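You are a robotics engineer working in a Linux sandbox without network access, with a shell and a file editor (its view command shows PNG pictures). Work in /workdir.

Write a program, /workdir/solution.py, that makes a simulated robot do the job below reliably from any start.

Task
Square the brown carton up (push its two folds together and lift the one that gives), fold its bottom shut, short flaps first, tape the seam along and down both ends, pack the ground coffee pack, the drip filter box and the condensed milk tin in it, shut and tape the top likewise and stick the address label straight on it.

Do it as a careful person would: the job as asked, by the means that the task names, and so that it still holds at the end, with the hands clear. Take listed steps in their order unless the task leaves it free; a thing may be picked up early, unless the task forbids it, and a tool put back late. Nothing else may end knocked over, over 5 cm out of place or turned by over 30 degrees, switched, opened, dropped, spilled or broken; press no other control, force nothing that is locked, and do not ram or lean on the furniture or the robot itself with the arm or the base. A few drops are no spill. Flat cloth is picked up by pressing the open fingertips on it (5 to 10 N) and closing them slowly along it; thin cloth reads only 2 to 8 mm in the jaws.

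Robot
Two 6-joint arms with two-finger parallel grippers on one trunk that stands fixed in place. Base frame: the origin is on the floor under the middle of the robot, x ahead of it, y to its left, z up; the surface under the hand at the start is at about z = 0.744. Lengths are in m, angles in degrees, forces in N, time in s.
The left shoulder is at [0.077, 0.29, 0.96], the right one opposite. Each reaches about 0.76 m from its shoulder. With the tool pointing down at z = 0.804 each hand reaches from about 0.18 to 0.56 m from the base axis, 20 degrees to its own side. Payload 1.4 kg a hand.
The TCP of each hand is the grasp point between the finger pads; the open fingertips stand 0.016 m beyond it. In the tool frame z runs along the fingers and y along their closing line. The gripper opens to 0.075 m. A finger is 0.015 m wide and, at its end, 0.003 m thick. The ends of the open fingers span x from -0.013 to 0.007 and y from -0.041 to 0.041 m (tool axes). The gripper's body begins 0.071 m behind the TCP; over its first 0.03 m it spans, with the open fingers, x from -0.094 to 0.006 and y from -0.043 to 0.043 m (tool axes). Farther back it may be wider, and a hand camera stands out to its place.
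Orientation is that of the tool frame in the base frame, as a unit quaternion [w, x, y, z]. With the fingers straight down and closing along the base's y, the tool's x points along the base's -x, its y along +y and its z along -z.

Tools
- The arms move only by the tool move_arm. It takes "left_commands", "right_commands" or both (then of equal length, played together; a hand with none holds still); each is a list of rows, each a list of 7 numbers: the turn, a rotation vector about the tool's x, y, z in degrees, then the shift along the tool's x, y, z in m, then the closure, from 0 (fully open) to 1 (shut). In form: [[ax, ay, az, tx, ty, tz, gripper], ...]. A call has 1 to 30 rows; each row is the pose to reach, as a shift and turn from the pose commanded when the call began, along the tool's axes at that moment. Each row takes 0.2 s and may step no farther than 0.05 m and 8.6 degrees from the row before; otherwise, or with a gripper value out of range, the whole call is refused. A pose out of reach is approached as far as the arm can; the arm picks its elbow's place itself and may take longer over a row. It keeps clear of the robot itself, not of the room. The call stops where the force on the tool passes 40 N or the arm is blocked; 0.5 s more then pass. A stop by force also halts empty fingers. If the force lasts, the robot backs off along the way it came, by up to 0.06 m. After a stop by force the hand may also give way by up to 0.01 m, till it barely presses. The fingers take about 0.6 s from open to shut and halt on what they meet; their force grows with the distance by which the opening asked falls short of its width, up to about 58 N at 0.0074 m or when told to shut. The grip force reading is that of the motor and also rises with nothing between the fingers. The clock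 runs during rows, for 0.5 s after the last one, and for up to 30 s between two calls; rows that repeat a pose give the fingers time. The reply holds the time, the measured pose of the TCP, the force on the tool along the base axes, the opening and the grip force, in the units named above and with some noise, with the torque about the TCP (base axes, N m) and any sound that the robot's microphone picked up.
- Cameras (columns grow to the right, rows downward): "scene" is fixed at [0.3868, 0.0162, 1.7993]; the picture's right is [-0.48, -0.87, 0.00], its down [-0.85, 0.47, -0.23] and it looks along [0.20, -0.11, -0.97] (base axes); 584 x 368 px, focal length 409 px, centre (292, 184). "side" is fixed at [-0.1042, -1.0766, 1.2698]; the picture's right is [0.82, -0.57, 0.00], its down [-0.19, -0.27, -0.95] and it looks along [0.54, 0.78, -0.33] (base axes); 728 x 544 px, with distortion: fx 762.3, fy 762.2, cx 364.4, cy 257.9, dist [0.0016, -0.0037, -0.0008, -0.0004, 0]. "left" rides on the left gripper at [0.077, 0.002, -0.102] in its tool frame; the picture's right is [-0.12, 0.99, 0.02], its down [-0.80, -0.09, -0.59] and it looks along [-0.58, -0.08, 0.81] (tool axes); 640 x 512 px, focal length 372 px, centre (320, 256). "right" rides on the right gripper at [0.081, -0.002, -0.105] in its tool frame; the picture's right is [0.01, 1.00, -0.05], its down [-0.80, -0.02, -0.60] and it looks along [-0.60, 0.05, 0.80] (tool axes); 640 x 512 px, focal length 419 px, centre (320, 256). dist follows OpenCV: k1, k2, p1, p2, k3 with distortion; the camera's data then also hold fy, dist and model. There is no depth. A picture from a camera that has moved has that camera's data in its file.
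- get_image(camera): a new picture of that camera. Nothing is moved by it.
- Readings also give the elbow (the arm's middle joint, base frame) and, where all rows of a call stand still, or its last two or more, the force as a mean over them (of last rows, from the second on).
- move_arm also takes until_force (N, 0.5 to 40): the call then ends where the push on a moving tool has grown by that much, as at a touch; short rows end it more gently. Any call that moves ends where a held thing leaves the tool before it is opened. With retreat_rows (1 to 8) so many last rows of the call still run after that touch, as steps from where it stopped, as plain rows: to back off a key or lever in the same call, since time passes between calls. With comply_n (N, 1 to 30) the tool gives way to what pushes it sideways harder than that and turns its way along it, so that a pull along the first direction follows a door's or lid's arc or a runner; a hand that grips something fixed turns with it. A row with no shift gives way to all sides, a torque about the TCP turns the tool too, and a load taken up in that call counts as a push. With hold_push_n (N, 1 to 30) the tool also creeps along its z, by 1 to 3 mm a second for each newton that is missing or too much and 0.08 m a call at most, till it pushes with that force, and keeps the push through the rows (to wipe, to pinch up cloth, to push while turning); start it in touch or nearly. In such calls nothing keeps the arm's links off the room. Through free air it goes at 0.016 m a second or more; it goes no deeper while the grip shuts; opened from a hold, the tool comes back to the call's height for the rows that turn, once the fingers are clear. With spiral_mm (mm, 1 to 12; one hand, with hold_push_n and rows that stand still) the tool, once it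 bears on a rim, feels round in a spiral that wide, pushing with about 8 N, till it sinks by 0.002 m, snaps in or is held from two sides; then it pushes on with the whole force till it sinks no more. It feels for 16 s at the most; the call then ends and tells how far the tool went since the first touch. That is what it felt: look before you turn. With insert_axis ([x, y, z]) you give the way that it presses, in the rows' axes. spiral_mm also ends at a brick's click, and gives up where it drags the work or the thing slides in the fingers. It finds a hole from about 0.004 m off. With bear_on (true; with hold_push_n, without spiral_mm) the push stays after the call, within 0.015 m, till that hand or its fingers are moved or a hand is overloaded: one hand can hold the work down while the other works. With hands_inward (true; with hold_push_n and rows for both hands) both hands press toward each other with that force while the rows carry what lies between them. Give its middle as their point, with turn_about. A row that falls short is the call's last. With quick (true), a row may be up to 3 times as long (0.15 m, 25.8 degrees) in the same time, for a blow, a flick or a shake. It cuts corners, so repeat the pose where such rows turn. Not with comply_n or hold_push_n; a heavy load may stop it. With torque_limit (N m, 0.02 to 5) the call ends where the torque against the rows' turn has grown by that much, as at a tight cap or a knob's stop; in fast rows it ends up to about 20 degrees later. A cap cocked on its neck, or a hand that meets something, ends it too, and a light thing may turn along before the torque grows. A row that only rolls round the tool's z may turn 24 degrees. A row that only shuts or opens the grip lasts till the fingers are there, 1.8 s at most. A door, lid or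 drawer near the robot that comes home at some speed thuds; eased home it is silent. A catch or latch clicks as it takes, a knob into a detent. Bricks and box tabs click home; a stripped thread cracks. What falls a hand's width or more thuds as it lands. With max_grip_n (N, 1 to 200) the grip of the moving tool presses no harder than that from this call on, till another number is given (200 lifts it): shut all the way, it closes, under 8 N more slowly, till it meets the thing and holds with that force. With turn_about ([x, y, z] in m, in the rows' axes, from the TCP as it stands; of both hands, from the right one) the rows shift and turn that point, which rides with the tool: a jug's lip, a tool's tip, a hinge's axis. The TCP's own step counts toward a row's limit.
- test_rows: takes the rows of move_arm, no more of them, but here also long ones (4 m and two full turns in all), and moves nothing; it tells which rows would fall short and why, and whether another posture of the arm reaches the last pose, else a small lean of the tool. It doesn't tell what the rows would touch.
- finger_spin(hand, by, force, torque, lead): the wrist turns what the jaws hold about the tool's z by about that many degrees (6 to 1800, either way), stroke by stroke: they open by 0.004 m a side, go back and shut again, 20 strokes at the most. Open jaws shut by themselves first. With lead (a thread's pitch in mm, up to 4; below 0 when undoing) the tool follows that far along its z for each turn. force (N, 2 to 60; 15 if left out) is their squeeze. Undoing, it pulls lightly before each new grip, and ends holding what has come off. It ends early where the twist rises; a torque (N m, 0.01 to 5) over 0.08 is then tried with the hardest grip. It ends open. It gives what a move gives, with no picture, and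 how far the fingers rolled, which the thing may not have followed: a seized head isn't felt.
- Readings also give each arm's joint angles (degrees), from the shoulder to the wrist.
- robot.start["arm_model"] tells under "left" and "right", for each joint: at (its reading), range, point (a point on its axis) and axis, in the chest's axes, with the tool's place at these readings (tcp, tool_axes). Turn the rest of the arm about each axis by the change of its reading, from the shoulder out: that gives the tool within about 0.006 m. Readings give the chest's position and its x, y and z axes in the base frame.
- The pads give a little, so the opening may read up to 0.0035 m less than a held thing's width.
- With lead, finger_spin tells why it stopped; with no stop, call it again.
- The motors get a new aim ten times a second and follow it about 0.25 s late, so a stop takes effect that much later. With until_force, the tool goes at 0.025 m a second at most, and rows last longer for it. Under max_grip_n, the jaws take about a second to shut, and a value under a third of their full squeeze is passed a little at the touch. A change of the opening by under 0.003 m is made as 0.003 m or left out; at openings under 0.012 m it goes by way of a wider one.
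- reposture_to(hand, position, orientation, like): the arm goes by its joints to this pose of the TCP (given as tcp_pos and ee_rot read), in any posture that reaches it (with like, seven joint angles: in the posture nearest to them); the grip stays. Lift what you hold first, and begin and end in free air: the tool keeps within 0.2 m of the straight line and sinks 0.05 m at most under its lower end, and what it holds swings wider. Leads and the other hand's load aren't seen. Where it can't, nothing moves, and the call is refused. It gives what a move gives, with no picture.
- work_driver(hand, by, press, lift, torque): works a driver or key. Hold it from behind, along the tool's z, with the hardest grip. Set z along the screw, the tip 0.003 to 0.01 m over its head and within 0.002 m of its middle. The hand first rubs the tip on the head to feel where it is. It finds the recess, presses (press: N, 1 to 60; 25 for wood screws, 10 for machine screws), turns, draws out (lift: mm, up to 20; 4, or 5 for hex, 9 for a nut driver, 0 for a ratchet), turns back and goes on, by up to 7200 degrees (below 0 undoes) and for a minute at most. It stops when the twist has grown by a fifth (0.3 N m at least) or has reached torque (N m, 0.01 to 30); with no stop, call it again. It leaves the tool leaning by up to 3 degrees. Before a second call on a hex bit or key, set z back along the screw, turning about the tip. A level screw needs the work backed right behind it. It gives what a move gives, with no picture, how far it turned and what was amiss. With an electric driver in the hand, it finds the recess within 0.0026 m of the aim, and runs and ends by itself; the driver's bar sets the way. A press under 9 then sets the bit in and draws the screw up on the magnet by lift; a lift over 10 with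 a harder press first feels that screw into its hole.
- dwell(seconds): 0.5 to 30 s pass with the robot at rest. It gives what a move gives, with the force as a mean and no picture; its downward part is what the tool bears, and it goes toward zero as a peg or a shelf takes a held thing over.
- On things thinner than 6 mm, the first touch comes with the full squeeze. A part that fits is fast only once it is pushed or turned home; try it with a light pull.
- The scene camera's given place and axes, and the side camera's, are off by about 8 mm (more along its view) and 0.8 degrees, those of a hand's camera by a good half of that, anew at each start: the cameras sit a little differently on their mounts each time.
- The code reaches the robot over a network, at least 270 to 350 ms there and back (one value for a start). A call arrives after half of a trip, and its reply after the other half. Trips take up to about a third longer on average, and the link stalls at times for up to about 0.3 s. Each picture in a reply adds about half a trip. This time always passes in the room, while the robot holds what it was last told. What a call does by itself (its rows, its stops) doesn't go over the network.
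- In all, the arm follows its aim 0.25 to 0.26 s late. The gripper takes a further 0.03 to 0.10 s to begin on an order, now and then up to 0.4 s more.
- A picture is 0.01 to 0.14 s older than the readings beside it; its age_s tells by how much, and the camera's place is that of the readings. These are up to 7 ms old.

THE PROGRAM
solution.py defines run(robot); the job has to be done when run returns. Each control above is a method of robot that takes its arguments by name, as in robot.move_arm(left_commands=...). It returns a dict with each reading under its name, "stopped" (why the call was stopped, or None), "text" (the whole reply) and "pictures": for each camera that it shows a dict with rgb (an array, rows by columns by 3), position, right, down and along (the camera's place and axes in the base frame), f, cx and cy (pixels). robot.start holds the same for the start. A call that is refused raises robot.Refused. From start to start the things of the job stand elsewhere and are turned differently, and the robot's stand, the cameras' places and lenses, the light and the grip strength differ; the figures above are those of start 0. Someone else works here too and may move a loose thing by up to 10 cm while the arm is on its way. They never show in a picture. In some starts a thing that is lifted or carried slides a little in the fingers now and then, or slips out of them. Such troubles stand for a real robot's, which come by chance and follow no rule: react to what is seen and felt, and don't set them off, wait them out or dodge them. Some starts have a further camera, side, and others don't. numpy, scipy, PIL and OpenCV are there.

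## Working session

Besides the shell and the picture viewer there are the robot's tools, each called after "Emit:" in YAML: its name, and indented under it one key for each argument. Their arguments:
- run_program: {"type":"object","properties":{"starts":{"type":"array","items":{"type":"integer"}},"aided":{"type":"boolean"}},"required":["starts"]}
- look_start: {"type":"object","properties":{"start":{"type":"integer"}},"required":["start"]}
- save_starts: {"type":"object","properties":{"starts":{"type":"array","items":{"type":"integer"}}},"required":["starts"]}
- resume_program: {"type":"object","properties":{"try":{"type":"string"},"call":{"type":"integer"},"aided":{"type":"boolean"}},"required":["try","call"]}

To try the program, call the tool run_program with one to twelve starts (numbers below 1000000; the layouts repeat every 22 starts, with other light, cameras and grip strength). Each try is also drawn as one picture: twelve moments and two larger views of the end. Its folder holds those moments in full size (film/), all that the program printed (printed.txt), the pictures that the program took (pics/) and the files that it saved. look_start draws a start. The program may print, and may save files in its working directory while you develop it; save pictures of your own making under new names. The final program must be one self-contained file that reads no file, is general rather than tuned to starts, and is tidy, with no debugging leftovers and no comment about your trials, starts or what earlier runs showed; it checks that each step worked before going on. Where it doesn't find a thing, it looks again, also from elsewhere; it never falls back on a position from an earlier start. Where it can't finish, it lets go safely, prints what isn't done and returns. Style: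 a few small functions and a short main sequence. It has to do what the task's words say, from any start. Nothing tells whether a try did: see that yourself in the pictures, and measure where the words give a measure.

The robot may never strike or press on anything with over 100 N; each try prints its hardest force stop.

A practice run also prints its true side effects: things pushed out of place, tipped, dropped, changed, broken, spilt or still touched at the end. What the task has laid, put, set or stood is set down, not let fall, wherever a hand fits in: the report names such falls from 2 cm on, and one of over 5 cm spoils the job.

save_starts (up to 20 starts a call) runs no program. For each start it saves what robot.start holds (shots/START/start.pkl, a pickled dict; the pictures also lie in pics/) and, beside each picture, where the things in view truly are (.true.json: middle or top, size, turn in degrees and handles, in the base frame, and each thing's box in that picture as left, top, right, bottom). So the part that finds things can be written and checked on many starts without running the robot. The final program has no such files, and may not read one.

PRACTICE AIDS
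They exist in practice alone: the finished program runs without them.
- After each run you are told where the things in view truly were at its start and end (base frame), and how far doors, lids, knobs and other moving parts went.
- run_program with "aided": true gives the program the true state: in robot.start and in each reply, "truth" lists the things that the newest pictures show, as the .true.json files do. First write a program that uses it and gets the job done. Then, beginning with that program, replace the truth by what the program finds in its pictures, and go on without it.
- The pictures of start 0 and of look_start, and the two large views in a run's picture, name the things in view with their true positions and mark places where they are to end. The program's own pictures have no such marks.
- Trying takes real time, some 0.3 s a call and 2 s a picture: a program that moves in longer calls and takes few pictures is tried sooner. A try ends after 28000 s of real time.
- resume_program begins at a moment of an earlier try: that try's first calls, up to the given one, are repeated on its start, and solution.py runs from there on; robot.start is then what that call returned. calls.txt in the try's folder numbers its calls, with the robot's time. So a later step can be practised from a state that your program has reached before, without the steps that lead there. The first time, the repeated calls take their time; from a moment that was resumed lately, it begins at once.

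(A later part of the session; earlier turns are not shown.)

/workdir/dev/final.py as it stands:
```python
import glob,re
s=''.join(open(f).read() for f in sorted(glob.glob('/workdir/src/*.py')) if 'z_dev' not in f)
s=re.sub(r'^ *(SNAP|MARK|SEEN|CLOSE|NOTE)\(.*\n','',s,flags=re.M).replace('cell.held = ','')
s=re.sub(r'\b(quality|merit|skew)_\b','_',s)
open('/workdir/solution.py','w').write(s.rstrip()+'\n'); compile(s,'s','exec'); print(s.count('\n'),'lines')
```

```bash
cd /workdir && md5sum solution.py && python3 dev/final.py && md5sum solution.py && ls dev/final*
```

```text
74edcc51b9589093e71e7e48d9ea8aa2  solution.py
python3.13: can't open file '/workdir/dev/final.py': [Errno 2] No such file or directory
```

Emit:
run_program:
  starts: [190,191,192,193,194,195,196,197,198,199,200,201]

```text
start 190: the program ran to its end; ended at 1376 s after 677 calls; force stops 0; side effects: none; picture: runs/091_start190/film.png
truly, at the start (base frame, m): brown carton middle [0.474, -0.182, 0.734], turned -99.0 degrees; ground coffee pack middle [0.47, 0.109, 0.754], turned 81.0 degrees; brown carton inside top [0.43, -0.175, 0.811], turned -99.0 degrees; drip filter box middle [0.556, 0.037, 0.769], turned -172.0 degrees; condensed milk tin middle [0.577, 0.234, 0.762], turned -134.0 degrees; address label middle [0.71, 0.072, 0.808], turned -97.0 degrees; brown carton left bottom flap middle [0.396, -0.134, 0.741], turned to 0.0 degrees (shut 90.0, open 0.0); brown carton front bottom flap middle [0.386, -0.168, 0.734], turned to 0.0 degrees (shut 90.0, open 0.0); brown carton left wall middle [0.479, -0.147, 0.741], turned to 2.0 degrees (shut 90.0, open 0.0); brown carton back bottom flap middle [0.363, -0.316, 0.743], turned to 0.0 degrees (shut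 90.0, open 0.0); brown carton right bottom flap middle [0.361, -0.352, 0.737], turned to -0.0 degrees (shut 90.0, open 0.0); brown carton back wall middle [0.451, -0.33, 0.743], turned to 178.0 degrees (shut 90.0, open 0.0); brown carton left top flap middle [0.563, -0.161, 0.741], turned to 0.0 degrees (shut 90.0, open 0.0); brown carton front top flap middle [0.562, -0.196, 0.734], turned to 0.0 degrees (shut 90.0, open 0.0); brown carton right wall middle [0.445, -0.365, 0.737], turned to 2.0 degrees (shut 90.0, open 0.0); brown carton back top flap middle [0.538, -0.344, 0.743], turned to 0.0 degrees (shut 90.0, open 0.0)
truly, at the end (base frame, m): brown carton middle [0.51, -0.194, 0.785], turned -51.0 degrees; ground coffee pack middle [0.484, -0.221, 0.761], turned 129.0 degrees; brown carton inside top [0.45, -0.243, 0.74], turned -51.0 degrees; drip filter box middle [0.384, -0.215, 0.776], turned -52.0 degrees; condensed milk tin middle [0.43, -0.274, 0.768], turned -163.0 degrees; address label middle [0.475, -0.224, 0.837], turned -140.0 degrees; brown carton back top flap middle [0.42, -0.267, 0.835], turned to 90.2 degrees (shut 90.0, open 0.0); brown carton back wall middle [0.391, -0.291, 0.785], turned to 90.0 degrees (shut 90.0, open 0.0); brown carton left top flap middle [0.404, -0.186, 0.832], turned to 89.9 degrees (shut 90.0, open 0.0); brown carton right top flap middle [0.497, -0.3, 0.832], turned to 89.9 degrees (shut 90.0, open 0.0); brown carton front top flap middle [0.48, -0.219, 0.835], turned to 90.3 degrees (shut 90.0, open 0.0); brown carton left wall middle [0.38, -0.156, 0.785], turned to 90.0 degrees (shut 90.0, open 0.0); brown carton back bottom flap middle [0.42, -0.267, 0.734], turned to 90.0 degrees (shut 90.0, open 0.0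); brown carton right wall middle [0.521, -0.33, 0.785], turned to 90.0 degrees (shut 90.0, open 0.0)
truly, parts that move: brown carton left bottom flap turns from 90 (shut) to 0 (open) degrees: 0 at the start, 0 to 96.6 on the way, 89.7 at the end; brown carton front bottom flap turns from 90 (shut) to 0 (open) degrees: 0 at the start, -1.7 to 90.3 on the way, 90 at the end; brown carton left wall turns from 90 (shut) to 0 (open) degrees: 2 at the start, 2 to 135 on the way, 90 at the end; brown carton back bottom flap turns from 90 (shut) to 0 (open) degrees: 0 at the start, -12.2 to 90.3 on the way, 90 at the end; brown carton right bottom flap turns from 90 (shut) to 0 (open) degrees: -0 at the start, -0 to 90 on the way, 89.7 at the end; brown carton back wall turns from 90 (shut) to 0 (open) degrees: 178 at the start, 45 to 178 on the way, 90 at the end; brown carton left top flap turns from 90 (shut) to 0 (open) degrees: 0 at the start, 0 to 99.2 on the way, 89.9 at the end; brown carton front top flap turns from 90 (shut) to 0 (open) degrees: 0 at the start, -12.9 to 90.3 on the way, 90.3 at the end

start 191: the program ran to its end; ended at 1418 s after 719 calls; force stops 0; side effects: none; picture: runs/091_start191/film.png
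truly, at the start (base frame, m): brown carton middle [0.484, -0.062, 0.746], turned -56.0 degrees; ground coffee pack middle [0.43, 0.165, 0.766], turned -48.0 degrees; brown carton inside top [0.447, -0.087, 0.823], turned -56.0 degrees; drip filter box middle [0.498, 0.355, 0.779], turned -136.0 degrees; condensed milk tin middle [0.552, 0.242, 0.774], turned 164.0 degrees; address label middle [0.677, 0.185, 0.82], turned -93.0 degrees; brown carton left bottom flap middle [0.394, -0.081, 0.753], turned to 0.0 degrees (shut 90.0, open 0.0); brown carton front bottom flap middle [0.41, -0.112, 0.746], turned to 0.0 degrees (shut 90.0, open 0.0); brown carton left wall middle [0.464, -0.033, 0.753], turned to 2.0 degrees (shut 90.0, open 0.0); brown carton left top flap middle [0.534, 0.015, 0.753], turned to 0.0 degrees (shut 90.0, open 0.0); brown carton back bottom flap middle [0.495, -0.236, 0.755], turned to 0.0 degrees (shut 90.0, open 0.0); brown carton front top flap middle [0.557, -0.012, 0.746], turned to 0.0 degrees (shut 90.0, open 0.0); brown carton back wall middle [0.568, -0.186, 0.755], turned to 178.0 degrees (shut 90.0, open 0.0); brown carton right bottom flap middle [0.518, -0.263, 0.749], turned to -0.0 degrees (shut 90.0, open 0.0); brown carton right wall middle [0.588, -0.215, 0.749], turned to 2.0 degrees (shut 90.0, open 0.0); brown carton back top flap middle [0.642, -0.136, 0.755], turned to 0.0 degrees (shut 90.0, open 0.0)
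truly, at the end (base frame, m): brown carton middle [0.514, -0.089, 0.797], turned -100.0 degrees; ground coffee pack middle [0.477, -0.09, 0.774], turned 80.0 degrees; brown carton inside top [0.438, -0.076, 0.752], turned -100.0 degrees; drip filter box middle [0.41, -0.011, 0.786], turned -11.0 degrees; condensed milk tin middle [0.404, -0.085, 0.78], turned 56.0 degrees; address label middle [0.47, -0.077, 0.849], turned 171.0 degrees; brown carton right top flap middle [0.425, -0.149, 0.844], turned to 89.9 degrees (shut 90.0, open 0.0); brown carton right wall middle [0.419, -0.186, 0.797], turned to 89.5 degrees (shut 90.0, open 0.0); brown carton back top flap middle [0.4, -0.07, 0.847], turned to 90.2 degrees (shut 90.0, open 0.0)
truly, parts that move: brown carton left bottom flap turns from 90 (shut) to 0 (open) degrees: 0 at the start, 0 to 99.3 on the way, 89.7 at the end; brown carton front bottom flap turns from 90 (shut) to 0 (open) degrees: 0 at the start, -0.9 to 90.3 on the way, 90 at the end; brown carton left wall turns from 90 (shut) to 0 (open) degrees: 2 at the start, 2 to 135 on the way, 89.5 at the end; brown carton left top flap turns from 90 (shut) to 0 (open) degrees: 0 at the start, 0 to 102.6 on the way, 89.9 at the end; brown carton back bottom flap turns from 90 (shut) to 0 (open) degrees: 0 at the start, -11.4 to 90.3 on the way, 90 at the end; brown carton front top flap turns from 90 (shut) to 0 (open) degrees: 0 at the start, -12.3 to 90.3 on the way, 90.2 at the end; brown carton back wall turns from 90 (shut) to 0 (open) degrees: 178 at the start, 45 to 178 on the way, 90.5 at the end; brown carton right bottom flap turns from 90 (shut) to 0 (open) degrees: -0 at the start, -0 to 91.4 on the way, 89.7 at the end

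start 192: the program ran to its end; ended at 1309 s after 659 calls; force stops 0; side effects: none; picture: runs/091_start192/film.png
truly, at the start (base frame, m): brown carton middle [0.436, -0.098, 0.736], turned -79.0 degrees; ground coffee pack middle [0.423, 0.283, 0.755], turned -97.0 degrees; brown carton inside top [0.392, -0.106, 0.813], turned -79.0 degrees; drip filter box middle [0.524, 0.223, 0.767], turned 29.0 degrees; condensed milk tin middle [0.456, 0.076, 0.765], turned 147.0 degrees; address label middle [0.669, 0.129, 0.81], turned -115.0 degrees; brown carton left bottom flap middle [0.346, -0.08, 0.743], turned to 0.0 degrees (shut 90.0, open 0.0); brown carton front bottom flap middle [0.349, -0.115, 0.736], turned to 0.0 degrees (shut 90.0, open 0.0); brown carton left wall middle [0.429, -0.063, 0.743], turned to 2.0 degrees (shut 90.0, open 0.0); brown carton back bottom flap middle [0.379, -0.262, 0.745], turned to 0.0 degrees (shut 90.0, open 0.0); brown carton back wall middle [0.466, -0.244, 0.745], turned to 178.0 degrees (shut 90.0, open 0.0); brown carton right bottom flap middle [0.39, -0.296, 0.739], turned to -0.0 degrees (shut 90.0, open 0.0); brown carton left top flap middle [0.512, -0.046, 0.743], turned to 0.0 degrees (shut 90.0, open 0.0); brown carton front top flap middle [0.523, -0.08, 0.736], turned to 0.0 degrees (shut 90.0, open 0.0); brown carton right wall middle [0.473, -0.279, 0.739], turned to 2.0 degrees (shut 90.0, open 0.0); brown carton back top flap middle [0.553, -0.227, 0.745], turned to 0.0 degrees (shut 90.0, open 0.0)
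truly, at the end (base frame, m): brown carton middle [0.502, -0.193, 0.787], turned -51.0 degrees; ground coffee pack middle [0.479, -0.22, 0.762], turned 129.0 degrees; brown carton inside top [0.443, -0.241, 0.742], turned -51.0 degrees; drip filter box middle [0.372, -0.219, 0.774], turned 39.0 degrees; condensed milk tin middle [0.426, -0.274, 0.771], turned 102.0 degrees; address label middle [0.463, -0.217, 0.839], turned -140.0 degrees; brown carton back top flap middle [0.413, -0.266, 0.837], turned to 90.2 degrees (shut 90.0, open 0.0); brown carton back wall middle [0.384, -0.29, 0.787], turned to 90.3 degrees (shut 90.0, open 0.0); brown carton left top flap middle [0.396, -0.185, 0.834], turned to 89.9 degrees (shut 90.0, open 0.0); brown carton right top flap middle [0.489, -0.299, 0.834], turned to 89.9 degrees (shut 90.0, open 0.0); brown carton front top flap middle [0.473, -0.217, 0.837], turned to 90.2 degrees (shut 90.0, open 0.0); brown carton left wall middle [0.372, -0.155, 0.787], turned to 89.7 degrees (shut 90.0, open 0.0); brown carton back bottom flap middle [0.413, -0.266, 0.736], turned to 90.0 degrees (shut 90.0, open 0.0); brown carton right wall middle [0.514, -0.328, 0.787], turned to 89.7 degrees (shut 90.0, open 0.0); brown carton left bottom flap middle [0.396, -0.185, 0.74], turned to 89.7 degrees (shut 90.0, open 0.0)
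truly, parts that move: brown carton left bottom flap turns from 90 (shut) to 0 (open) degrees: 0 at the start, 0 to 97 on the way, 89.7 at the end; brown carton front bottom flap turns from 90 (shut) to 0 (open) degrees: 0 at the start, -1.4 to 90.3 on the way, 90 at the end; brown carton left wall turns from 90 (shut) to 0 (open) degrees: 2 at the start, 2 to 135 on the way, 89.7 at the end; brown carton back bottom flap turns from 90 (shut) to 0 (open) degrees: 0 at the start, -11.1 to 90.3 on the way, 90 at the end; brown carton back wall turns from 90 (shut) to 0 (open) degrees: 178 at the start, 45 to 178 on the way, 90.3 at the end; brown carton right bottom flap turns from 90 (shut) to 0 (open) degrees: -0 at the start, -0 to 90 on the way, 89.7 at the end; brown carton left top flap turns from 90 (shut) to 0 (open) degrees: 0 at the start, 0 to 96.2 on the way, 89.9 at the end; brown carton front top flap turns from 90 (shut) to 0 (open) degrees: 0 at the start, -12.1 to 90.3 on the way, 90.2 at the end

start 193: the program ran to its end; ended at 1660 s after 817 calls; force stops 0; side effects: none; picture: runs/091_start193/film.png
truly, at the start (base frame, m): brown carton middle [0.48, -0.105, 0.738], turned -97.0 degrees; ground coffee pack middle [0.375, 0.138, 0.755], turned 78.0 degrees; brown carton inside top [0.435, -0.099, 0.814], turned -97.0 degrees; drip filter box middle [0.534, 0.084, 0.768], turned 177.0 degrees; condensed milk tin middle [0.467, 0.259, 0.766], turned 166.0 degrees; address label middle [0.639, 0.089, 0.811], turned -97.0 degrees; brown carton front bottom flap middle [0.392, -0.094, 0.738], turned to 0.0 degrees (shut 90.0, open 0.0); brown carton left bottom flap middle [0.4, -0.06, 0.744], turned to 0.0 degrees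 (shut 90.0, open 0.0); brown carton back bottom flap middle [0.374, -0.243, 0.747], turned to 0.0 degrees (shut 90.0, open 0.0); brown carton right bottom flap middle [0.373, -0.278, 0.74], turned to -0.0 degrees (shut 90.0, open 0.0); brown carton left wall middle [0.484, -0.07, 0.744], turned to 2.0 degrees (shut 90.0, open 0.0); brown carton back wall middle [0.462, -0.253, 0.747], turned to 178.0 degrees (shut 90.0, open 0.0); brown carton right wall middle [0.458, -0.288, 0.74], turned to 2.0 degrees (shut 90.0, open 0.0); brown carton left top flap middle [0.568, -0.08, 0.744], turned to 0.0 degrees (shut 90.0, open 0.0); brown carton front top flap middle [0.568, -0.115, 0.738], turned to 0.0 degrees (shut 90.0, open 0.0); brown carton back top flap middle [0.55, -0.264, 0.747], turned to 0.0 degrees (shut 90.0, open 0.0)
truly, at the end (base frame, m): brown carton middle [0.498, -0.202, 0.788], turned -53.0 degrees; ground coffee pack middle [0.469, -0.223, 0.762], turned -54.0 degrees; brown carton inside top [0.437, -0.248, 0.744], turned -53.0 degrees; drip filter box middle [0.366, -0.218, 0.775], turned 127.0 degrees; condensed milk tin middle [0.413, -0.28, 0.771], turned 116.0 degrees; address label middle [0.458, -0.226, 0.841], turned -143.0 degrees; brown carton back top flap middle [0.406, -0.273, 0.839], turned to 90.2 degrees (shut 90.0, open 0.0); brown carton back wall middle [0.376, -0.296, 0.788], turned to 90.5 degrees (shut 90.0, open 0.0); brown carton left top flap middle [0.393, -0.19, 0.835], turned to 89.9 degrees (shut 90.0, open 0.0); brown carton right top flap middle [0.481, -0.308, 0.835], turned to 89.9 degrees (shut 90.0, open 0.0); brown carton front top flap middle [0.467, -0.225, 0.839], turned to 90.2 degrees (shut 90.0, open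 0.0); brown carton left wall middle [0.369, -0.16, 0.788], turned to 89.5 degrees (shut 90.0, open 0.0); brown carton back bottom flap middle [0.406, -0.273, 0.738], turned to 90.0 degrees (shut 90.0, open 0.0); brown carton right wall middle [0.504, -0.338, 0.788], turned to 89.5 degrees (shut 90.0, open 0.0); brown carton left bottom flap middle [0.393, -0.19, 0.741], turned to 89.7 degrees (shut 90.0, open 0.0)
truly, parts that move: brown carton front bottom flap turns from 90 (shut) to 0 (open) degrees: 0 at the start, -0.8 to 90.3 on the way, 90 at the end; brown carton left bottom flap turns from 90 (shut) to 0 (open) degrees: 0 at the start, 0 to 100.6 on the way, 89.7 at the end; brown carton back bottom flap turns from 90 (shut) to 0 (open) degrees: 0 at the start, -11.5 to 90.3 on the way, 90 at the end; brown carton right bottom flap turns from 90 (shut) to 0 (open) degrees: -0 at the start, -0 to 90 on the way, 89.7 at the end; brown carton left wall turns from 90 (shut) to 0 (open) degrees: 2 at the start, 2 to 135 on the way, 89.5 at the end; brown carton back wall turns from 90 (shut) to 0 (open) degrees: 178 at the start, 45 to 178 on the way, 90.5 at the end; brown carton right wall turns from 90 (shut) to 0 (open) degrees: 2 at the start, 2 to 135 on the way, 89.5 at the end; brown carton left top flap turns from 90 (shut) to 0 (open) degrees: 0 at the start, -1 to 96.2 on the way, 89.9 at the end

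start 194: the program ran to its end; ended at 1324 s after 644 calls; force stops 0; side effects: none; picture: runs/091_start194/film.png
truly, at the start (base frame, m): brown carton middle [0.459, -0.114, 0.733], turned -81.0 degrees; ground coffee pack middle [0.484, 0.262, 0.752], turned 146.0 degrees; brown carton inside top [0.415, -0.121, 0.809], turned -81.0 degrees; drip filter box middle [0.456, 0.131, 0.763], turned -86.0 degrees; condensed milk tin middle [0.604, 0.228, 0.758], turned -127.0 degrees; address label middle [0.674, 0.119, 0.806], turned -95.0 degrees; brown carton left bottom flap middle [0.37, -0.092, 0.739], turned to 0.0 degrees (shut 90.0, open 0.0); brown carton front bottom flap middle [0.371, -0.128, 0.733], turned to 0.0 degrees (shut 90.0, open 0.0); brown carton left wall middle [0.454, -0.079, 0.739], turned to 2.0 degrees (shut 90.0, open 0.0); brown carton back bottom flap middle [0.394, -0.276, 0.742], turned to 0.0 degrees (shut 90.0, open 0.0); brown carton left top flap middle [0.538, -0.067, 0.739], turned to 0.0 degrees (shut 90.0, open 0.0); brown carton right bottom flap middle [0.403, -0.31, 0.735], turned to -0.0 degrees (shut 90.0, open 0.0); brown carton back wall middle [0.482, -0.262, 0.742], turned to 178.0 degrees (shut 90.0, open 0.0); brown carton front top flap middle [0.547, -0.101, 0.733], turned to 0.0 degrees (shut 90.0, open 0.0); brown carton right wall middle [0.487, -0.297, 0.735], turned to 2.0 degrees (shut 90.0, open 0.0); brown carton back top flap middle [0.569, -0.249, 0.742], turned to 0.0 degrees (shut 90.0, open 0.0)
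truly, at the end (base frame, m): brown carton middle [0.501, -0.202, 0.783], turned -51.0 degrees; ground coffee pack middle [0.477, -0.228, 0.759], turned -53.0 degrees; brown carton inside top [0.442, -0.251, 0.739], turned -51.0 degrees; drip filter box middle [0.375, -0.222, 0.77], turned -141.0 degrees; condensed milk tin middle [0.419, -0.283, 0.763], turned -79.0 degrees; address label middle [0.465, -0.228, 0.836], turned -141.0 degrees; brown carton back top flap middle [0.412, -0.277, 0.834], turned to 90.1 degrees (shut 90.0, open 0.0); brown carton left top flap middle [0.395, -0.195, 0.83], turned to 89.8 degrees (shut 90.0, open 0.0); brown carton back wall middle [0.383, -0.301, 0.783], turned to 90.5 degrees (shut 90.0, open 0.0); brown carton right top flap middle [0.489, -0.309, 0.83], turned to 89.8 degrees (shut 90.0, open 0.0); brown carton front top flap middle [0.471, -0.227, 0.834], turned to 90.1 degrees (shut 90.0, open 0.0); brown carton left wall middle [0.371, -0.165, 0.783], turned to 89.5 degrees (shut 90.0, open 0.0); brown carton back bottom flap middle [0.412, -0.277, 0.733], turned to 90.0 degrees (shut 90.0, open 0.0); brown carton right wall middle [0.513, -0.338, 0.783], turned to 89.5 degrees (shut 90.0, open 0.0); brown carton left bottom flap middle [0.395, -0.195, 0.736], turned to 89.7 degrees (shut 90.0, open 0.0)
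truly, parts that move: brown carton left bottom flap turns from 90 (shut) to 0 (open) degrees: 0 at the start, 0 to 97.3 on the way, 89.7 at the end; brown carton front bottom flap turns from 90 (shut) to 0 (open) degrees: 0 at the start, -1.3 to 90.3 on the way, 90 at the end; brown carton left wall turns from 90 (shut) to 0 (open) degrees: 2 at the start, 2 to 135 on the way, 89.5 at the end; brown carton back bottom flap turns from 90 (shut) to 0 (open) degrees: 0 at the start, -10.6 to 90.3 on the way, 90 at the end; brown carton left top flap turns from 90 (shut) to 0 (open) degrees: 0 at the start, -0.3 to 96.2 on the way, 89.8 at the end; brown carton right bottom flap turns from 90 (shut) to 0 (open) degrees: -0 at the start, -0 to 90 on the way, 89.7 at the end; brown carton back wall turns from 90 (shut) to 0 (open) degrees: 178 at the start, 45 to 178 on the way, 90.5 at the end; brown carton front top flap turns from 90 (shut) to 0 (open) degrees: 0 at the start, -11.8 to 90.1 on the way, 90.1 at the end

start 195: the program ran to its end; ended at 1297 s after 651 calls; force stops 0; side effects: none; picture: runs/091_start195/film.png
truly, at the start (base frame, m): brown carton middle [0.451, -0.059, 0.735], turned -13.0 degrees; ground coffee pack middle [0.392, 0.26, 0.753], turned 150.0 degrees; brown carton inside top [0.441, -0.103, 0.812], turned -13.0 degrees; drip filter box middle [0.513, 0.205, 0.769], turned 99.0 degrees; condensed milk tin middle [0.359, 0.111, 0.762], turned 136.0 degrees; address label middle [0.634, 0.203, 0.809], turned -118.0 degrees; brown carton left bottom flap middle [0.398, -0.135, 0.742], turned to 0.0 degrees (shut 90.0, open 0.0); brown carton left wall middle [0.417, -0.052, 0.742], turned to 2.0 degrees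 (shut 90.0, open 0.0); brown carton front bottom flap middle [0.431, -0.146, 0.735], turned to 0.0 degrees (shut 90.0, open 0.0); brown carton left top flap middle [0.435, 0.031, 0.742], turned to 0.0 degrees (shut 90.0, open 0.0); brown carton front top flap middle [0.47, 0.027, 0.735], turned to 0.0 degrees (shut 90.0, open 0.0); brown carton back bottom flap middle [0.578, -0.179, 0.744], turned to 0.0 degrees (shut 90.0, open 0.0); brown carton back wall middle [0.597, -0.092, 0.744], turned to 178.0 degrees (shut 90.0, open 0.0); brown carton back top flap middle [0.616, -0.005, 0.744], turned to 0.0 degrees (shut 90.0, open 0.0); brown carton right bottom flap middle [0.613, -0.182, 0.738], turned to -0.0 degrees (shut 90.0, open 0.0); label feeder middle [0.657, 0.191, 0.771], turned -118.0 degrees
truly, at the end (base frame, m): brown carton middle [0.501, -0.123, 0.786], turned -88.0 degrees; ground coffee pack middle [0.453, -0.134, 0.76], turned -86.0 degrees; brown carton inside top [0.424, -0.125, 0.741], turned -88.0 degrees; drip filter box middle [0.381, -0.059, 0.777], turned 1.0 degrees; condensed milk tin middle [0.394, -0.133, 0.765], turned -77.0 degrees; address label middle [0.454, -0.122, 0.839], turned -177.0 degrees; brown carton right top flap middle [0.426, -0.199, 0.833], turned to 89.9 degrees (shut 90.0, open 0.0); brown carton back top flap middle [0.386, -0.126, 0.837], turned to 90.2 degrees (shut 90.0, open 0.0); brown carton right wall middle [0.427, -0.237, 0.786], turned to 89.8 degrees (shut 90.0, open 0.0); brown carton back wall middle [0.347, -0.127, 0.786], turned to 90.2 degrees (shut 90.0, open 0.0); brown carton front top flap middle [0.463, -0.124, 0.837], turned to 90.2 degrees (shut 90.0, open 0.0)
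truly, parts that move: brown carton left bottom flap turns from 90 (shut) to 0 (open) degrees: 0 at the start, 0 to 98.5 on the way, 89.7 at the end; brown carton left wall turns from 90 (shut) to 0 (open) degrees: 2 at the start, 2 to 135 on the way, 89.8 at the end; brown carton front bottom flap turns from 90 (shut) to 0 (open) degrees: 0 at the start, -0.6 to 90.3 on the way, 90 at the end; brown carton left top flap turns from 90 (shut) to 0 (open) degrees: 0 at the start, 0 to 97.6 on the way, 89.9 at the end; brown carton front top flap turns from 90 (shut) to 0 (open) degrees: 0 at the start, -12.3 to 90.3 on the way, 90.2 at the end; brown carton back bottom flap turns from 90 (shut) to 0 (open) degrees: 0 at the start, -12 to 90.3 on the way, 90 at the end; brown carton back wall turns from 90 (shut) to 0 (open) degrees: 178 at the start, 45 to 178 on the way, 90.2 at the end; brown carton back top flap turns from 90 (shut) to 0 (open) degrees: 0 at the start, -2.6 to 90.3 on the way, 90.2 at the end

start 196: the program ran to its end; ended at 1573 s after 760 calls; force stops 0; side effects: none; picture: runs/091_start196/film.png
truly, at the start (base frame, m): brown carton middle [0.425, -0.043, 0.747], turned -68.0 degrees; ground coffee pack middle [0.29, 0.207, 0.765], turned 89.0 degrees; brown carton inside top [0.384, -0.059, 0.823], turned -68.0 degrees; drip filter box middle [0.411, 0.2, 0.779], turned 178.0 degrees; condensed milk tin middle [0.397, 0.399, 0.775], turned -83.0 degrees; address label middle [0.594, 0.256, 0.82], turned -80.0 degrees; brown carton left bottom flap middle [0.334, -0.042, 0.753], turned to 0.0 degrees (shut 90.0, open 0.0); brown carton front bottom flap middle [0.343, -0.076, 0.747], turned to 0.0 degrees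 (shut 90.0, open 0.0); brown carton left wall middle [0.412, -0.01, 0.753], turned to 2.0 degrees (shut 90.0, open 0.0); brown carton back bottom flap middle [0.398, -0.215, 0.756], turned to 0.0 degrees (shut 90.0, open 0.0); brown carton left top flap middle [0.491, 0.021, 0.753], turned to 0.0 degrees (shut 90.0, open 0.0); brown carton right bottom flap middle [0.415, -0.246, 0.749], turned to -0.0 degrees (shut 90.0, open 0.0); brown carton back wall middle [0.481, -0.182, 0.756], turned to 178.0 degrees (shut 90.0, open 0.0); brown carton front top flap middle [0.508, -0.01, 0.747], turned to 0.0 degrees (shut 90.0, open 0.0); label feeder middle [0.619, 0.26, 0.782], turned -80.0 degrees; brown carton right wall middle [0.494, -0.215, 0.749], turned to 2.0 degrees (shut 90.0, open 0.0)
truly, at the end (base frame, m): brown carton middle [0.457, -0.149, 0.797], turned -97.0 degrees; ground coffee pack middle [0.419, -0.149, 0.773], turned -98.0 degrees; brown carton inside top [0.381, -0.14, 0.753], turned -97.0 degrees; drip filter box middle [0.347, -0.075, 0.786], turned -6.0 degrees; condensed milk tin middle [0.339, -0.147, 0.781], turned 177.0 degrees; address label middle [0.413, -0.141, 0.85], turned 173.0 degrees; brown carton right top flap middle [0.371, -0.213, 0.844], turned to 89.9 degrees (shut 90.0, open 0.0); brown carton right wall middle [0.366, -0.251, 0.797], turned to 89.5 degrees (shut 90.0, open 0.0); brown carton back top flap middle [0.342, -0.136, 0.848], turned to 90.2 degrees (shut 90.0, open 0.0); brown carton front top flap middle [0.419, -0.145, 0.848], turned to 90.2 degrees (shut 90.0, open 0.0); brown carton back wall middle [0.304, -0.131, 0.797], turned to 90.5 degrees (shut 90.0, open 0.0); brown carton right bottom flap middle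 [0.371, -0.213, 0.75], turned to 89.7 degrees (shut 90.0, open 0.0); brown carton left top flap middle [0.39, -0.067, 0.844], turned to 89.9 degrees (shut 90.0, open 0.0); brown carton back bottom flap middle [0.342, -0.136, 0.747], turned to 90.0 degrees (shut 90.0, open 0.0)
truly, parts that move: brown carton left bottom flap turns from 90 (shut) to 0 (open) degrees: 0 at the start, 0 to 94.3 on the way, 89.7 at the end; brown carton front bottom flap turns from 90 (shut) to 0 (open) degrees: 0 at the start, -0.9 to 90.3 on the way, 90 at the end; brown carton left wall turns from 90 (shut) to 0 (open) degrees: 2 at the start, 2 to 135 on the way, 89.5 at the end; brown carton back bottom flap turns from 90 (shut) to 0 (open) degrees: 0 at the start, -11.2 to 90.3 on the way, 90 at the end; brown carton left top flap turns from 90 (shut) to 0 (open) degrees: 0 at the start, -0.5 to 92.5 on the way, 89.9 at the end; brown carton right bottom flap turns from 90 (shut) to 0 (open) degrees: -0 at the start, -0 to 90 on the way, 89.7 at the end; brown carton back wall turns from 90 (shut) to 0 (open) degrees: 178 at the start, 45 to 178 on the way, 90.5 at the end; brown carton front top flap turns from 90 (shut) to 0 (open) degrees: 0 at the start, -12.1 to 90.3 on the way, 90.2 at the end

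start 197: the program ran to its end; ended at 1351 s after 680 calls; force stops 0; side effects: none; picture: runs/091_start197/film.png
truly, at the start (base frame, m): brown carton middle [0.474, -0.053, 0.739], turned -32.0 degrees; ground coffee pack middle [0.399, 0.219, 0.758], turned 76.0 degrees; brown carton inside top [0.45, -0.091, 0.815], turned -32.0 degrees; drip filter box middle [0.528, 0.171, 0.772], turned 21.0 degrees; condensed milk tin middle [0.486, 0.331, 0.766], turned -1.0 degrees; address label middle [0.641, 0.156, 0.812], turned -86.0 degrees; brown carton left bottom flap middle [0.399, -0.107, 0.745], turned to 0.0 degrees (shut 90.0, open 0.0); brown carton front bottom flap middle [0.427, -0.128, 0.739], turned to 0.0 degrees (shut 90.0, open 0.0); brown carton left wall middle [0.444, -0.034, 0.745], turned to 2.0 degrees (shut 90.0, open 0.0); brown carton left top flap middle [0.488, 0.038, 0.745], turned to 0.0 degrees (shut 90.0, open 0.0); brown carton front top flap middle [0.52, 0.023, 0.739], turned to 0.0 degrees (shut 90.0, open 0.0); brown carton back bottom flap middle [0.555, -0.207, 0.748], turned to 0.0 degrees (shut 90.0, open 0.0); brown carton back wall middle [0.601, -0.131, 0.748], turned to 178.0 degrees (shut 90.0, open 0.0); brown carton right bottom flap middle [0.587, -0.222, 0.741], turned to -0.0 degrees (shut 90.0, open 0.0); brown carton back top flap middle [0.648, -0.055, 0.748], turned to 0.0 degrees (shut 90.0, open 0.0); label feeder middle [0.667, 0.158, 0.774], turned -86.0 degrees
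truly, at the end (base frame, m): brown carton middle [0.508, -0.13, 0.789], turned -67.0 degrees; ground coffee pack middle [0.474, -0.15, 0.765], turned -68.0 degrees; brown carton inside top [0.437, -0.16, 0.745], turned -67.0 degrees; drip filter box middle [0.374, -0.121, 0.779], turned -67.0 degrees; condensed milk tin middle [0.407, -0.189, 0.771], turned -66.0 degrees; address label middle [0.466, -0.144, 0.842], turned -156.0 degrees; brown carton back top flap middle [0.402, -0.177, 0.84], turned to 90.2 degrees (shut 90.0, open 0.0); brown carton back wall middle [0.367, -0.192, 0.789], turned to 90.5 degrees (shut 90.0, open 0.0); brown carton right top flap middle [0.466, -0.229, 0.836], turned to 89.9 degrees (shut 90.0, open 0.0); brown carton left top flap middle [0.408, -0.093, 0.836], turned to 89.9 degrees (shut 90.0, open 0.0); brown carton right wall middle [0.481, -0.264, 0.789], turned to 89.5 degrees (shut 90.0, open 0.0); brown carton front top flap middle [0.472, -0.145, 0.84], turned to 90.2 degrees (shut 90.0, open 0.0)
truly, parts that move: brown carton left bottom flap turns from 90 (shut) to 0 (open) degrees: 0 at the start, 0 to 97.8 on the way, 89.7 at the end; brown carton front bottom flap turns from 90 (shut) to 0 (open) degrees: 0 at the start, -0.8 to 90.3 on the way, 90 at the end; brown carton left wall turns from 90 (shut) to 0 (open) degrees: 2 at the start, 2 to 135 on the way, 89.5 at the end; brown carton left top flap turns from 90 (shut) to 0 (open) degrees: 0 at the start, -0.2 to 100.9 on the way, 89.9 at the end; brown carton front top flap turns from 90 (shut) to 0 (open) degrees: 0 at the start, -12.7 to 90.3 on the way, 90.2 at the end; brown carton back bottom flap turns from 90 (shut) to 0 (open) degrees: 0 at the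 start, -12 to 90.3 on the way, 90 at the end; brown carton back wall turns from 90 (shut) to 0 (open) degrees: 178 at the start, 45 to 178 on the way, 90.5 at the end; brown carton right bottom flap turns from 90 (shut) to 0 (open) degrees: -0 at the start, -0 to 90 on the way, 89.7 at the end

start 198: the program ran to its end; ended at 1317 s after 656 calls; force stops 0; side effects: none; picture: runs/091_start198/film.png
truly, at the start (base frame, m): brown carton middle [0.49, -0.149, 0.745], turned -63.0 degrees; ground coffee pack middle [0.527, 0.162, 0.765], turned -74.0 degrees; brown carton inside top [0.451, -0.17, 0.822], turned -63.0 degrees; drip filter box middle [0.418, 0.088, 0.777], turned 64.0 degrees; condensed milk tin middle [0.551, 0.265, 0.771], turned 113.0 degrees; address label middle [0.696, -0.044, 0.819], turned -95.0 degrees; brown carton left bottom flap middle [0.399, -0.157, 0.752], turned to 0.0 degrees (shut 90.0, open 0.0); brown carton front bottom flap middle [0.411, -0.19, 0.745], turned to 0.0 degrees (shut 90.0, open 0.0); brown carton left wall middle [0.474, -0.118, 0.752], turned to 2.0 degrees (shut 90.0, open 0.0); brown carton back bottom flap middle [0.479, -0.323, 0.754], turned to 0.0 degrees (shut 90.0, open 0.0); brown carton right bottom flap middle [0.499, -0.353, 0.748], turned to -0.0 degrees (shut 90.0, open 0.0); brown carton back wall middle [0.559, -0.283, 0.754], turned to 178.0 degrees (shut 90.0, open 0.0); brown carton left top flap middle [0.55, -0.08, 0.752], turned to 0.0 degrees (shut 90.0, open 0.0); brown carton front top flap middle [0.569, -0.109, 0.745], turned to 0.0 degrees (shut 90.0, open 0.0); brown carton right wall middle [0.575, -0.314, 0.748], turned to 2.0 degrees (shut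 90.0, open 0.0); brown carton back top flap middle [0.638, -0.242, 0.754], turned to 0.0 degrees (shut 90.0, open 0.0)
truly, at the end (base frame, m): brown carton middle [0.49, -0.189, 0.796], turned -51.0 degrees; ground coffee pack middle [0.46, -0.212, 0.772], turned 129.0 degrees; brown carton inside top [0.431, -0.237, 0.751], turned -51.0 degrees; drip filter box middle [0.36, -0.213, 0.784], turned -141.0 degrees; condensed milk tin middle [0.407, -0.269, 0.777], turned -61.0 degrees; address label middle [0.434, -0.209, 0.849], turned -141.0 degrees; brown carton back top flap middle [0.402, -0.263, 0.847], turned to 90.1 degrees (shut 90.0, open 0.0); brown carton back wall middle [0.372, -0.287, 0.796], turned to 90.5 degrees (shut 90.0, open 0.0); brown carton left top flap middle [0.385, -0.181, 0.843], turned to 89.8 degrees (shut 90.0, open 0.0); brown carton right top flap middle [0.478, -0.295, 0.843], turned to 89.8 degrees (shut 90.0, open 0.0); brown carton front top flap middle [0.461, -0.213, 0.847], turned to 90.1 degrees (shut 90.0, open 0.0); brown carton left wall middle [0.36, -0.152, 0.796], turned to 89.5 degrees (shut 90.0, open 0.0); brown carton back bottom flap middle [0.402, -0.263, 0.745], turned to 90.0 degrees (shut 90.0, open 0.0); brown carton right wall middle [0.502, -0.324, 0.796], turned to 89.5 degrees (shut 90.0, open 0.0); brown carton left bottom flap middle [0.385, -0.181, 0.749], turned to 89.7 degrees (shut 90.0, open 0.0)
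truly, parts that move: brown carton left bottom flap turns from 90 (shut) to 0 (open) degrees: 0 at the start, 0 to 91.9 on the way, 89.7 at the end; brown carton front bottom flap turns from 90 (shut) to 0 (open) degrees: 0 at the start, -0.7 to 90.3 on the way, 90 at the end; brown carton left wall turns from 90 (shut) to 0 (open) degrees: 2 at the start, 2 to 135 on the way, 89.5 at the end; brown carton back bottom flap turns from 90 (shut) to 0 (open) degrees: 0 at the start, -11.2 to 90.3 on the way, 90 at the end; brown carton right bottom flap turns from 90 (shut) to 0 (open) degrees: -0 at the start, -0 to 90 on the way, 89.7 at the end; brown carton back wall turns from 90 (shut) to 0 (open) degrees: 178 at the start, 45 to 178 on the way, 90.5 at the end; brown carton left top flap turns from 90 (shut) to 0 (open) degrees: 0 at the start, -0.7 to 94 on the way, 89.8 at the end; brown carton front top flap turns from 90 (shut) to 0 (open) degrees: 0 at the start, -12.4 to 90.1 on the way, 90.1 at the end

start 199: the program ran to its end; ended at 1330 s after 686 calls; force stops 1, the hardest at 40 N; side effects: none; picture: runs/091_start199/film.png
truly, at the start (base frame, m): brown carton middle [0.448, -0.153, 0.743], turned -87.0 degrees; ground coffee pack middle [0.428, 0.091, 0.762], turned 97.0 degrees; brown carton inside top [0.403, -0.155, 0.82], turned -87.0 degrees; drip filter box middle [0.544, 0.176, 0.775], turned -92.0 degrees; condensed milk tin middle [0.505, 0.03, 0.768], turned -46.0 degrees; address label middle [0.682, 0.113, 0.816], turned -126.0 degrees; brown carton left bottom flap middle [0.361, -0.122, 0.749], turned to 0.0 degrees (shut 90.0, open 0.0); brown carton front bottom flap middle [0.359, -0.157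, 0.743], turned to 0.0 degrees (shut 90.0, open 0.0); brown carton back bottom flap middle [0.366, -0.307, 0.752], turned to 0.0 degrees (shut 90.0, open 0.0); brown carton left wall middle [0.446, -0.118, 0.749], turned to 2.0 degrees (shut 90.0, open 0.0); brown carton right bottom flap middle [0.371, -0.342, 0.745], turned to -0.0 degrees (shut 90.0, open 0.0); brown carton back wall middle [0.455, -0.303, 0.752], turned to 178.0 degrees (shut 90.0, open 0.0); brown carton right wall middle [0.456, -0.338, 0.745], turned to 2.0 degrees (shut 90.0, open 0.0); brown carton left top flap middle [0.531, -0.114, 0.749], turned to 0.0 degrees (shut 90.0, open 0.0); brown carton front top flap middle [0.537, -0.149, 0.743], turned to 0.0 degrees (shut 90.0, open 0.0); brown carton back top flap middle [0.543, -0.299, 0.752], turned to 0.0 degrees (shut 90.0, open 0.0)
truly, at the end (base frame, m): brown carton middle [0.49, -0.196, 0.794], turned -50.0 degrees; ground coffee pack middle [0.459, -0.219, 0.769], turned -52.0 degrees; brown carton inside top [0.431, -0.245, 0.749], turned -50.0 degrees; drip filter box middle [0.358, -0.219, 0.782], turned -140.0 degrees; condensed milk tin middle [0.406, -0.281, 0.773], turned -7.0 degrees; address label middle [0.45, -0.223, 0.846], turned -140.0 degrees; brown carton back top flap middle [0.402, -0.271, 0.844], turned to 90.1 degrees (shut 90.0, open 0.0); brown carton back wall middle [0.372, -0.295, 0.793], turned to 90.5 degrees (shut 90.0, open 0.0); brown carton left top flap middle [0.384, -0.188, 0.84], turned to 89.8 degrees (shut 90.0, open 0.0); brown carton right top flap middle [0.478, -0.302, 0.84], turned to 89.8 degrees (shut 90.0, open 0.0); brown carton front top flap middle [0.46, -0.22, 0.844], turned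 to 90.0 degrees (shut 90.0, open 0.0); brown carton left wall middle [0.36, -0.159, 0.794], turned to 89.5 degrees (shut 90.0, open 0.0); brown carton back bottom flap middle [0.402, -0.271, 0.743], turned to 90.0 degrees (shut 90.0, open 0.0); brown carton right wall middle [0.502, -0.332, 0.794], turned to 89.5 degrees (shut 90.0, open 0.0); brown carton left bottom flap middle [0.384, -0.188, 0.747], turned to 89.7 degrees (shut 90.0, open 0.0)
truly, parts that move: brown carton left bottom flap turns from 90 (shut) to 0 (open) degrees: 0 at the start, 0 to 94.6 on the way, 89.7 at the end; brown carton front bottom flap turns from 90 (shut) to 0 (open) degrees: 0 at the start, -1.1 to 90.3 on the way, 90 at the end; brown carton back bottom flap turns from 90 (shut) to 0 (open) degrees: 0 at the start, -11.7 to 90.3 on the way, 90 at the end; brown carton left wall turns from 90 (shut) to 0 (open) degrees: 2 at the start, 2 to 135 on the way, 89.5 at the end; brown carton right bottom flap turns from 90 (shut) to 0 (open) degrees: -0 at the start, -0 to 90 on the way, 89.7 at the end; brown carton back wall turns from 90 (shut) to 0 (open) degrees: 178 at the start, 45 to 178 on the way, 90.5 at the end; brown carton right wall turns from 90 (shut) to 0 (open) degrees: 2 at the start, 2 to 135 on the way, 89.5 at the end; brown carton left top flap turns from 90 (shut) to 0 (open) degrees: 0 at the start, 0 to 94.1 on the way, 89.8 at the end

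start 200: the program ran to its end; ended at 1262 s after 643 calls; force stops 0; side effects: none; picture: runs/091_start200/film.png
truly, at the start (base frame, m): brown carton middle [0.457, -0.057, 0.737], turned -83.0 degrees; ground coffee pack middle [0.344, 0.247, 0.758], turned 87.0 degrees; brown carton inside top [0.413, -0.063, 0.814], turned -83.0 degrees; drip filter box middle [0.437, 0.111, 0.772], turned -14.0 degrees; condensed milk tin middle [0.489, 0.272, 0.764], turned -115.0 degrees; address label middle [0.594, 0.145, 0.81], turned -108.0 degrees; brown carton left bottom flap middle [0.369, -0.033, 0.744], turned to 0.0 degrees (shut 90.0, open 0.0); brown carton front bottom flap middle [0.369, -0.068, 0.737], turned to 0.0 degrees (shut 90.0, open 0.0); brown carton back bottom flap middle [0.388, -0.217, 0.746], turned to 0.0 degrees (shut 90.0, open 0.0); brown carton left wall middle [0.453, -0.022, 0.744], turned to 2.0 degrees (shut 90.0, open 0.0); brown carton right bottom flap middle [0.397, -0.252, 0.74], turned to -0.0 degrees (shut 90.0, open 0.0); brown carton back wall middle [0.476, -0.206, 0.746], turned to 178.0 degrees (shut 90.0, open 0.0); brown carton right wall middle [0.481, -0.241, 0.74], turned to 2.0 degrees (shut 90.0, open 0.0); brown carton left top flap middle [0.537, -0.012, 0.744], turned to 0.0 degrees (shut 90.0, open 0.0); brown carton front top flap middle [0.545, -0.046, 0.737], turned to 0.0 degrees (shut 90.0, open 0.0); label feeder middle [0.619, 0.137, 0.773], turned -108.0 degrees
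truly, at the end (base frame, m): brown carton middle [0.484, -0.151, 0.788], turned -98.0 degrees; ground coffee pack middle [0.447, -0.154, 0.765], turned -100.0 degrees; brown carton inside top [0.408, -0.141, 0.743], turned -98.0 degrees; drip filter box middle [0.377, -0.079, 0.779], turned 82.0 degrees; condensed milk tin middle [0.368, -0.148, 0.769], turned 137.0 degrees; address label middle [0.44, -0.139, 0.84], turned 172.0 degrees; brown carton right top flap middle [0.398, -0.214, 0.835], turned to 89.9 degrees (shut 90.0, open 0.0); brown carton back top flap middle [0.369, -0.137, 0.838], turned to 90.2 degrees (shut 90.0, open 0.0); brown carton right wall middle [0.393, -0.252, 0.788], turned to 89.5 degrees (shut 90.0, open 0.0); brown carton back wall middle [0.331, -0.132, 0.788], turned to 90.5 degrees (shut 90.0, open 0.0); brown carton front top flap middle [0.446, -0.146, 0.838], turned to 90.2 degrees (shut 90.0, open 0.0); brown carton right bottom flap middle [0.398, -0.214, 0.741], turned to 89.7 degrees (shut 90.0, open 0.0); brown carton left top flap middle [0.417, -0.068, 0.835], turned to 89.9 degrees (shut 90.0, open 0.0)
truly, parts that move: brown carton left bottom flap turns from 90 (shut) to 0 (open) degrees: 0 at the start, 0 to 98.4 on the way, 89.7 at the end; brown carton front bottom flap turns from 90 (shut) to 0 (open) degrees: 0 at the start, -2.1 to 90.3 on the way, 90 at the end; brown carton back bottom flap turns from 90 (shut) to 0 (open) degrees: 0 at the start, -11.3 to 90.3 on the way, 90 at the end; brown carton left wall turns from 90 (shut) to 0 (open) degrees: 2 at the start, 2 to 135 on the way, 89.5 at the end; brown carton right bottom flap turns from 90 (shut) to 0 (open) degrees: -0 at the start, -0 to 90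 on the way, 89.7 at the end; brown carton back wall turns from 90 (shut) to 0 (open) degrees: 178 at the start, 45 to 178 on the way, 90.5 at the end; brown carton right wall turns from 90 (shut) to 0 (open) degrees: 2 at the start, 2 to 135 on the way, 89.5 at the end; brown carton left top flap turns from 90 (shut) to 0 (open) degrees: 0 at the start, 0 to 96.2 on the way, 89.9 at the end

start 201: the program ran to its end; ended at 1265 s after 617 calls; force stops 0; side effects: none; picture: runs/091_start201/film.png
truly, at the start (base frame, m): brown carton middle [0.365, -0.091, 0.751], turned -83.0 degrees; ground coffee pack middle [0.311, 0.262, 0.77], turned -73.0 degrees; brown carton inside top [0.32, -0.096, 0.827], turned -83.0 degrees; drip filter box middle [0.309, 0.133, 0.784], turned -24.0 degrees; condensed milk tin middle [0.382, 0.287, 0.777], turned -39.0 degrees; address label middle [0.615, 0.224, 0.824], turned -56.0 degrees; brown carton left bottom flap middle [0.276, -0.066, 0.757], turned to 0.0 degrees (shut 90.0, open 0.0); brown carton front bottom flap middle [0.276, -0.102, 0.751], turned to 0.0 degrees (shut 90.0, open 0.0); brown carton left wall middle [0.36, -0.056, 0.757], turned to 2.0 degrees (shut 90.0, open 0.0); brown carton back bottom flap middle [0.295, -0.251, 0.76], turned to 0.0 degrees (shut 90.0, open 0.0); brown carton left top flap middle [0.445, -0.046, 0.757], turned to 0.0 degrees (shut 90.0, open 0.0); brown carton back wall middle [0.383, -0.24, 0.76], turned to 178.0 degrees (shut 90.0, open 0.0); brown carton front top flap middle [0.453, -0.08, 0.751], turned to 0.0 degrees (shut 90.0, open 0.0); brown carton right bottom flap middle [0.303, -0.285, 0.753], turned to -0.0 degrees (shut 90.0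, open 0.0); brown carton right wall middle [0.387, -0.275, 0.753], turned to 2.0 degrees (shut 90.0, open 0.0); brown carton back top flap middle [0.471, -0.229, 0.76], turned to 0.0 degrees (shut 90.0, open 0.0)
truly, at the end (base frame, m): brown carton middle [0.52, -0.13, 0.801], turned -97.0 degrees; ground coffee pack middle [0.481, -0.132, 0.777], turned 82.0 degrees; brown carton inside top [0.444, -0.121, 0.757], turned -97.0 degrees; drip filter box middle [0.41, -0.056, 0.791], turned 83.0 degrees; condensed milk tin middle [0.403, -0.128, 0.783], turned -144.0 degrees; address label middle [0.478, -0.121, 0.854], turned 173.0 degrees; brown carton right top flap middle [0.434, -0.194, 0.848], turned to 89.9 degrees (shut 90.0, open 0.0); brown carton right wall middle [0.43, -0.232, 0.801], turned to 89.5 degrees (shut 90.0, open 0.0); brown carton back top flap middle [0.405, -0.117, 0.852], turned to 90.2 degrees (shut 90.0, open 0.0); brown carton back wall middle [0.367, -0.113, 0.801], turned to 90.5 degrees (shut 90.0, open 0.0); brown carton front top flap middle [0.482, -0.126, 0.852], turned to 90.2 degrees (shut 90.0, open 0.0)
truly, parts that move: brown carton left bottom flap turns from 90 (shut) to 0 (open) degrees: 0 at the start, 0 to 98.3 on the way, 89.7 at the end; brown carton front bottom flap turns from 90 (shut) to 0 (open) degrees: 0 at the start, -0.6 to 90.3 on the way, 90 at the end; brown carton left wall turns from 90 (shut) to 0 (open) degrees: 2 at the start, 2 to 135 on the way, 89.5 at the end; brown carton back bottom flap turns from 90 (shut) to 0 (open) degrees: 0 at the start, -11.7 to 90.3 on the way, 90 at the end; brown carton left top flap turns from 90 (shut) to 0 (open) degrees: 0 at the start, -0.4 to 94.8 on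 the way, 89.9 at the end; brown carton back wall turns from 90 (shut) to 0 (open) degrees: 178 at the start, 45 to 178 on the way, 90.5 at the end; brown carton front top flap turns from 90 (shut) to 0 (open) degrees: 0 at the start, -12.3 to 90.3 on the way, 90.2 at the end; brown carton right bottom flap turns from 90 (shut) to 0 (open) degrees: -0 at the start, -0 to 90 on the way, 89.7 at the end
```

```bash
cd /workdir && cp solution.py solution_091_backup.py && ls dev | tr '\n' ' '; echo; for d in runs/091_*; do echo "$d: pics=$(ls $d/pics | grep -c png) printed=[$(head -c 300 $d/printed.txt)]"; done; ls runs/091_start190; ls runs/091_start190/pics | grep png | tr '\n' ' ' | sed 's/.png//g' | head -c 2500; echo; sed -n 1,6p runs/091_start190/calls.txt | cut -c1-200
```

```text
__pycache__ b.sh cal.pkl cal1.py cal1b.py cal2.pkl cal2.py cal2_a.pkl cal2b.py cal3.py cal4.py cal5.py cal_a.pkl dry.py dry2.py ed.py exp.py harness.py lg.sh lib.py mont.py ov.py p1.py p2.py p3.py p4.py p5.py reg.py s1.py s2.py s20.py s21.py s22.py s23.py s24.py s25.py s26.py s27.py s3.py s4.py s5.py s6.py s7.py s8.py s9.py show.sh sol.py src_082 src_086 src_090 stub.py sum.sh t1.py t2.py tips.py tr.py util.py 
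runs/091_start190: pics=241 printed=[]
runs/091_start191: pics=258 printed=[]
runs/091_start192: pics=234 printed=[]
runs/091_start193: pics=280 printed=[]
runs/091_start194: pics=226 printed=[]
runs/091_start195: pics=231 printed=[]
runs/091_start196: pics=262 printed=[]
runs/091_start197: pics=248 printed=[]
runs/091_start198: pics=243 printed=[]
runs/091_start199: pics=244 printed=[]
runs/091_start200: pics=234 printed=[]
runs/091_start201: pics=220 printed=[]
calls.txt
film
film.png
pics
printed.txt
solution.py
000_left 000_right 000_scene 000_side 002_scene 004_left 007_left 009_left 012_left 014_left 017_left 019_left 022_left 024_left 027_left 029_left 034_right 036_right 039_right 041_right 044_right 046_right 049_right 052_right 055_right 057_right 060_right 064_scene 065_left 066_right 069_scene 070_left 071_right 073_scene 074_left 075_right 077_scene 078_left 079_right 081_scene 082_left 083_right 085_scene 086_left 087_right 089_scene 090_left 091_right 093_scene 094_left 095_right 098_scene 099_left 100_right 105_right 112_scene 113_left 114_right 119_right 132_scene 133_left 134_right 136_scene 137_left 138_right 144_left 156_scene 157_left 158_right 160_scene 161_left 162_right 164_scene 169_scene 170_left 171_right 173_scene 174_left 175_right 177_scene 178_left 179_right 183_scene 199_scene 200_left 201_right 203_scene 204_left 205_right 209_scene 218_scene 219_left 220_right 222_scene 223_left 224_right 258_scene 259_left 260_right 267_scene 268_right 281_scene 282_right 283_left 285_scene 286_right 289_right 298_left 325_scene 326_left 327_right 328_left 330_right 333_scene 334_left 335_right 338_scene 344_scene 345_left 346_right 348_scene 349_left 350_right 354_scene 362_scene 363_left 364_right 366_scene 367_left 368_right 370_scene 371_left 372_right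 374_scene 375_left 376_right 378_scene 379_left 380_right 384_left 397_scene 398_left 399_right 401_scene 402_left 403_right 405_scene 406_left 407_right 409_scene 410_left 411_right 416_right 422_scene 429_scene 430_left 431_right 433_scene 434_left 435_right 437_scene 438_left 439_right 443_left 455_scene 456_left 457_right 459_scene 460_left 461_right 463_scene 464_left 465_right 469_right 475_scene 482_scene 483_left 484_right 486_scene 487_left 488_right 493_left 506_scene 507_left 508_right 510_scene 511_left 512_right 517_right 523_scene 530_scene 531_left 532_right 565_scene 566_left 567_right 574_scene 575_right 586_scene 587_right 588_left 590_scene 591_right 594_right 602_left 629_scene 630_left 631_right 632_left 635_right 638_scene 639_left 640_right 641_scene 642_right 644_scene 645_left 646_right 649_left 656_scene 657_right 659_scene 671_scene 672_left 673_right 674_scene 675_right 677_scene 678_left 679_right 681_scene 682_left 683_right 688_right 694_scene 695_left 696_right 700_right 711_scene 712_left 713_right 
1 3.0 s move_arm
2 3.4 s get_image
3 7.6 s move_arm
4 7.9 s get_image
5 11.4 s move_arm
6 11.7 s get_image
```

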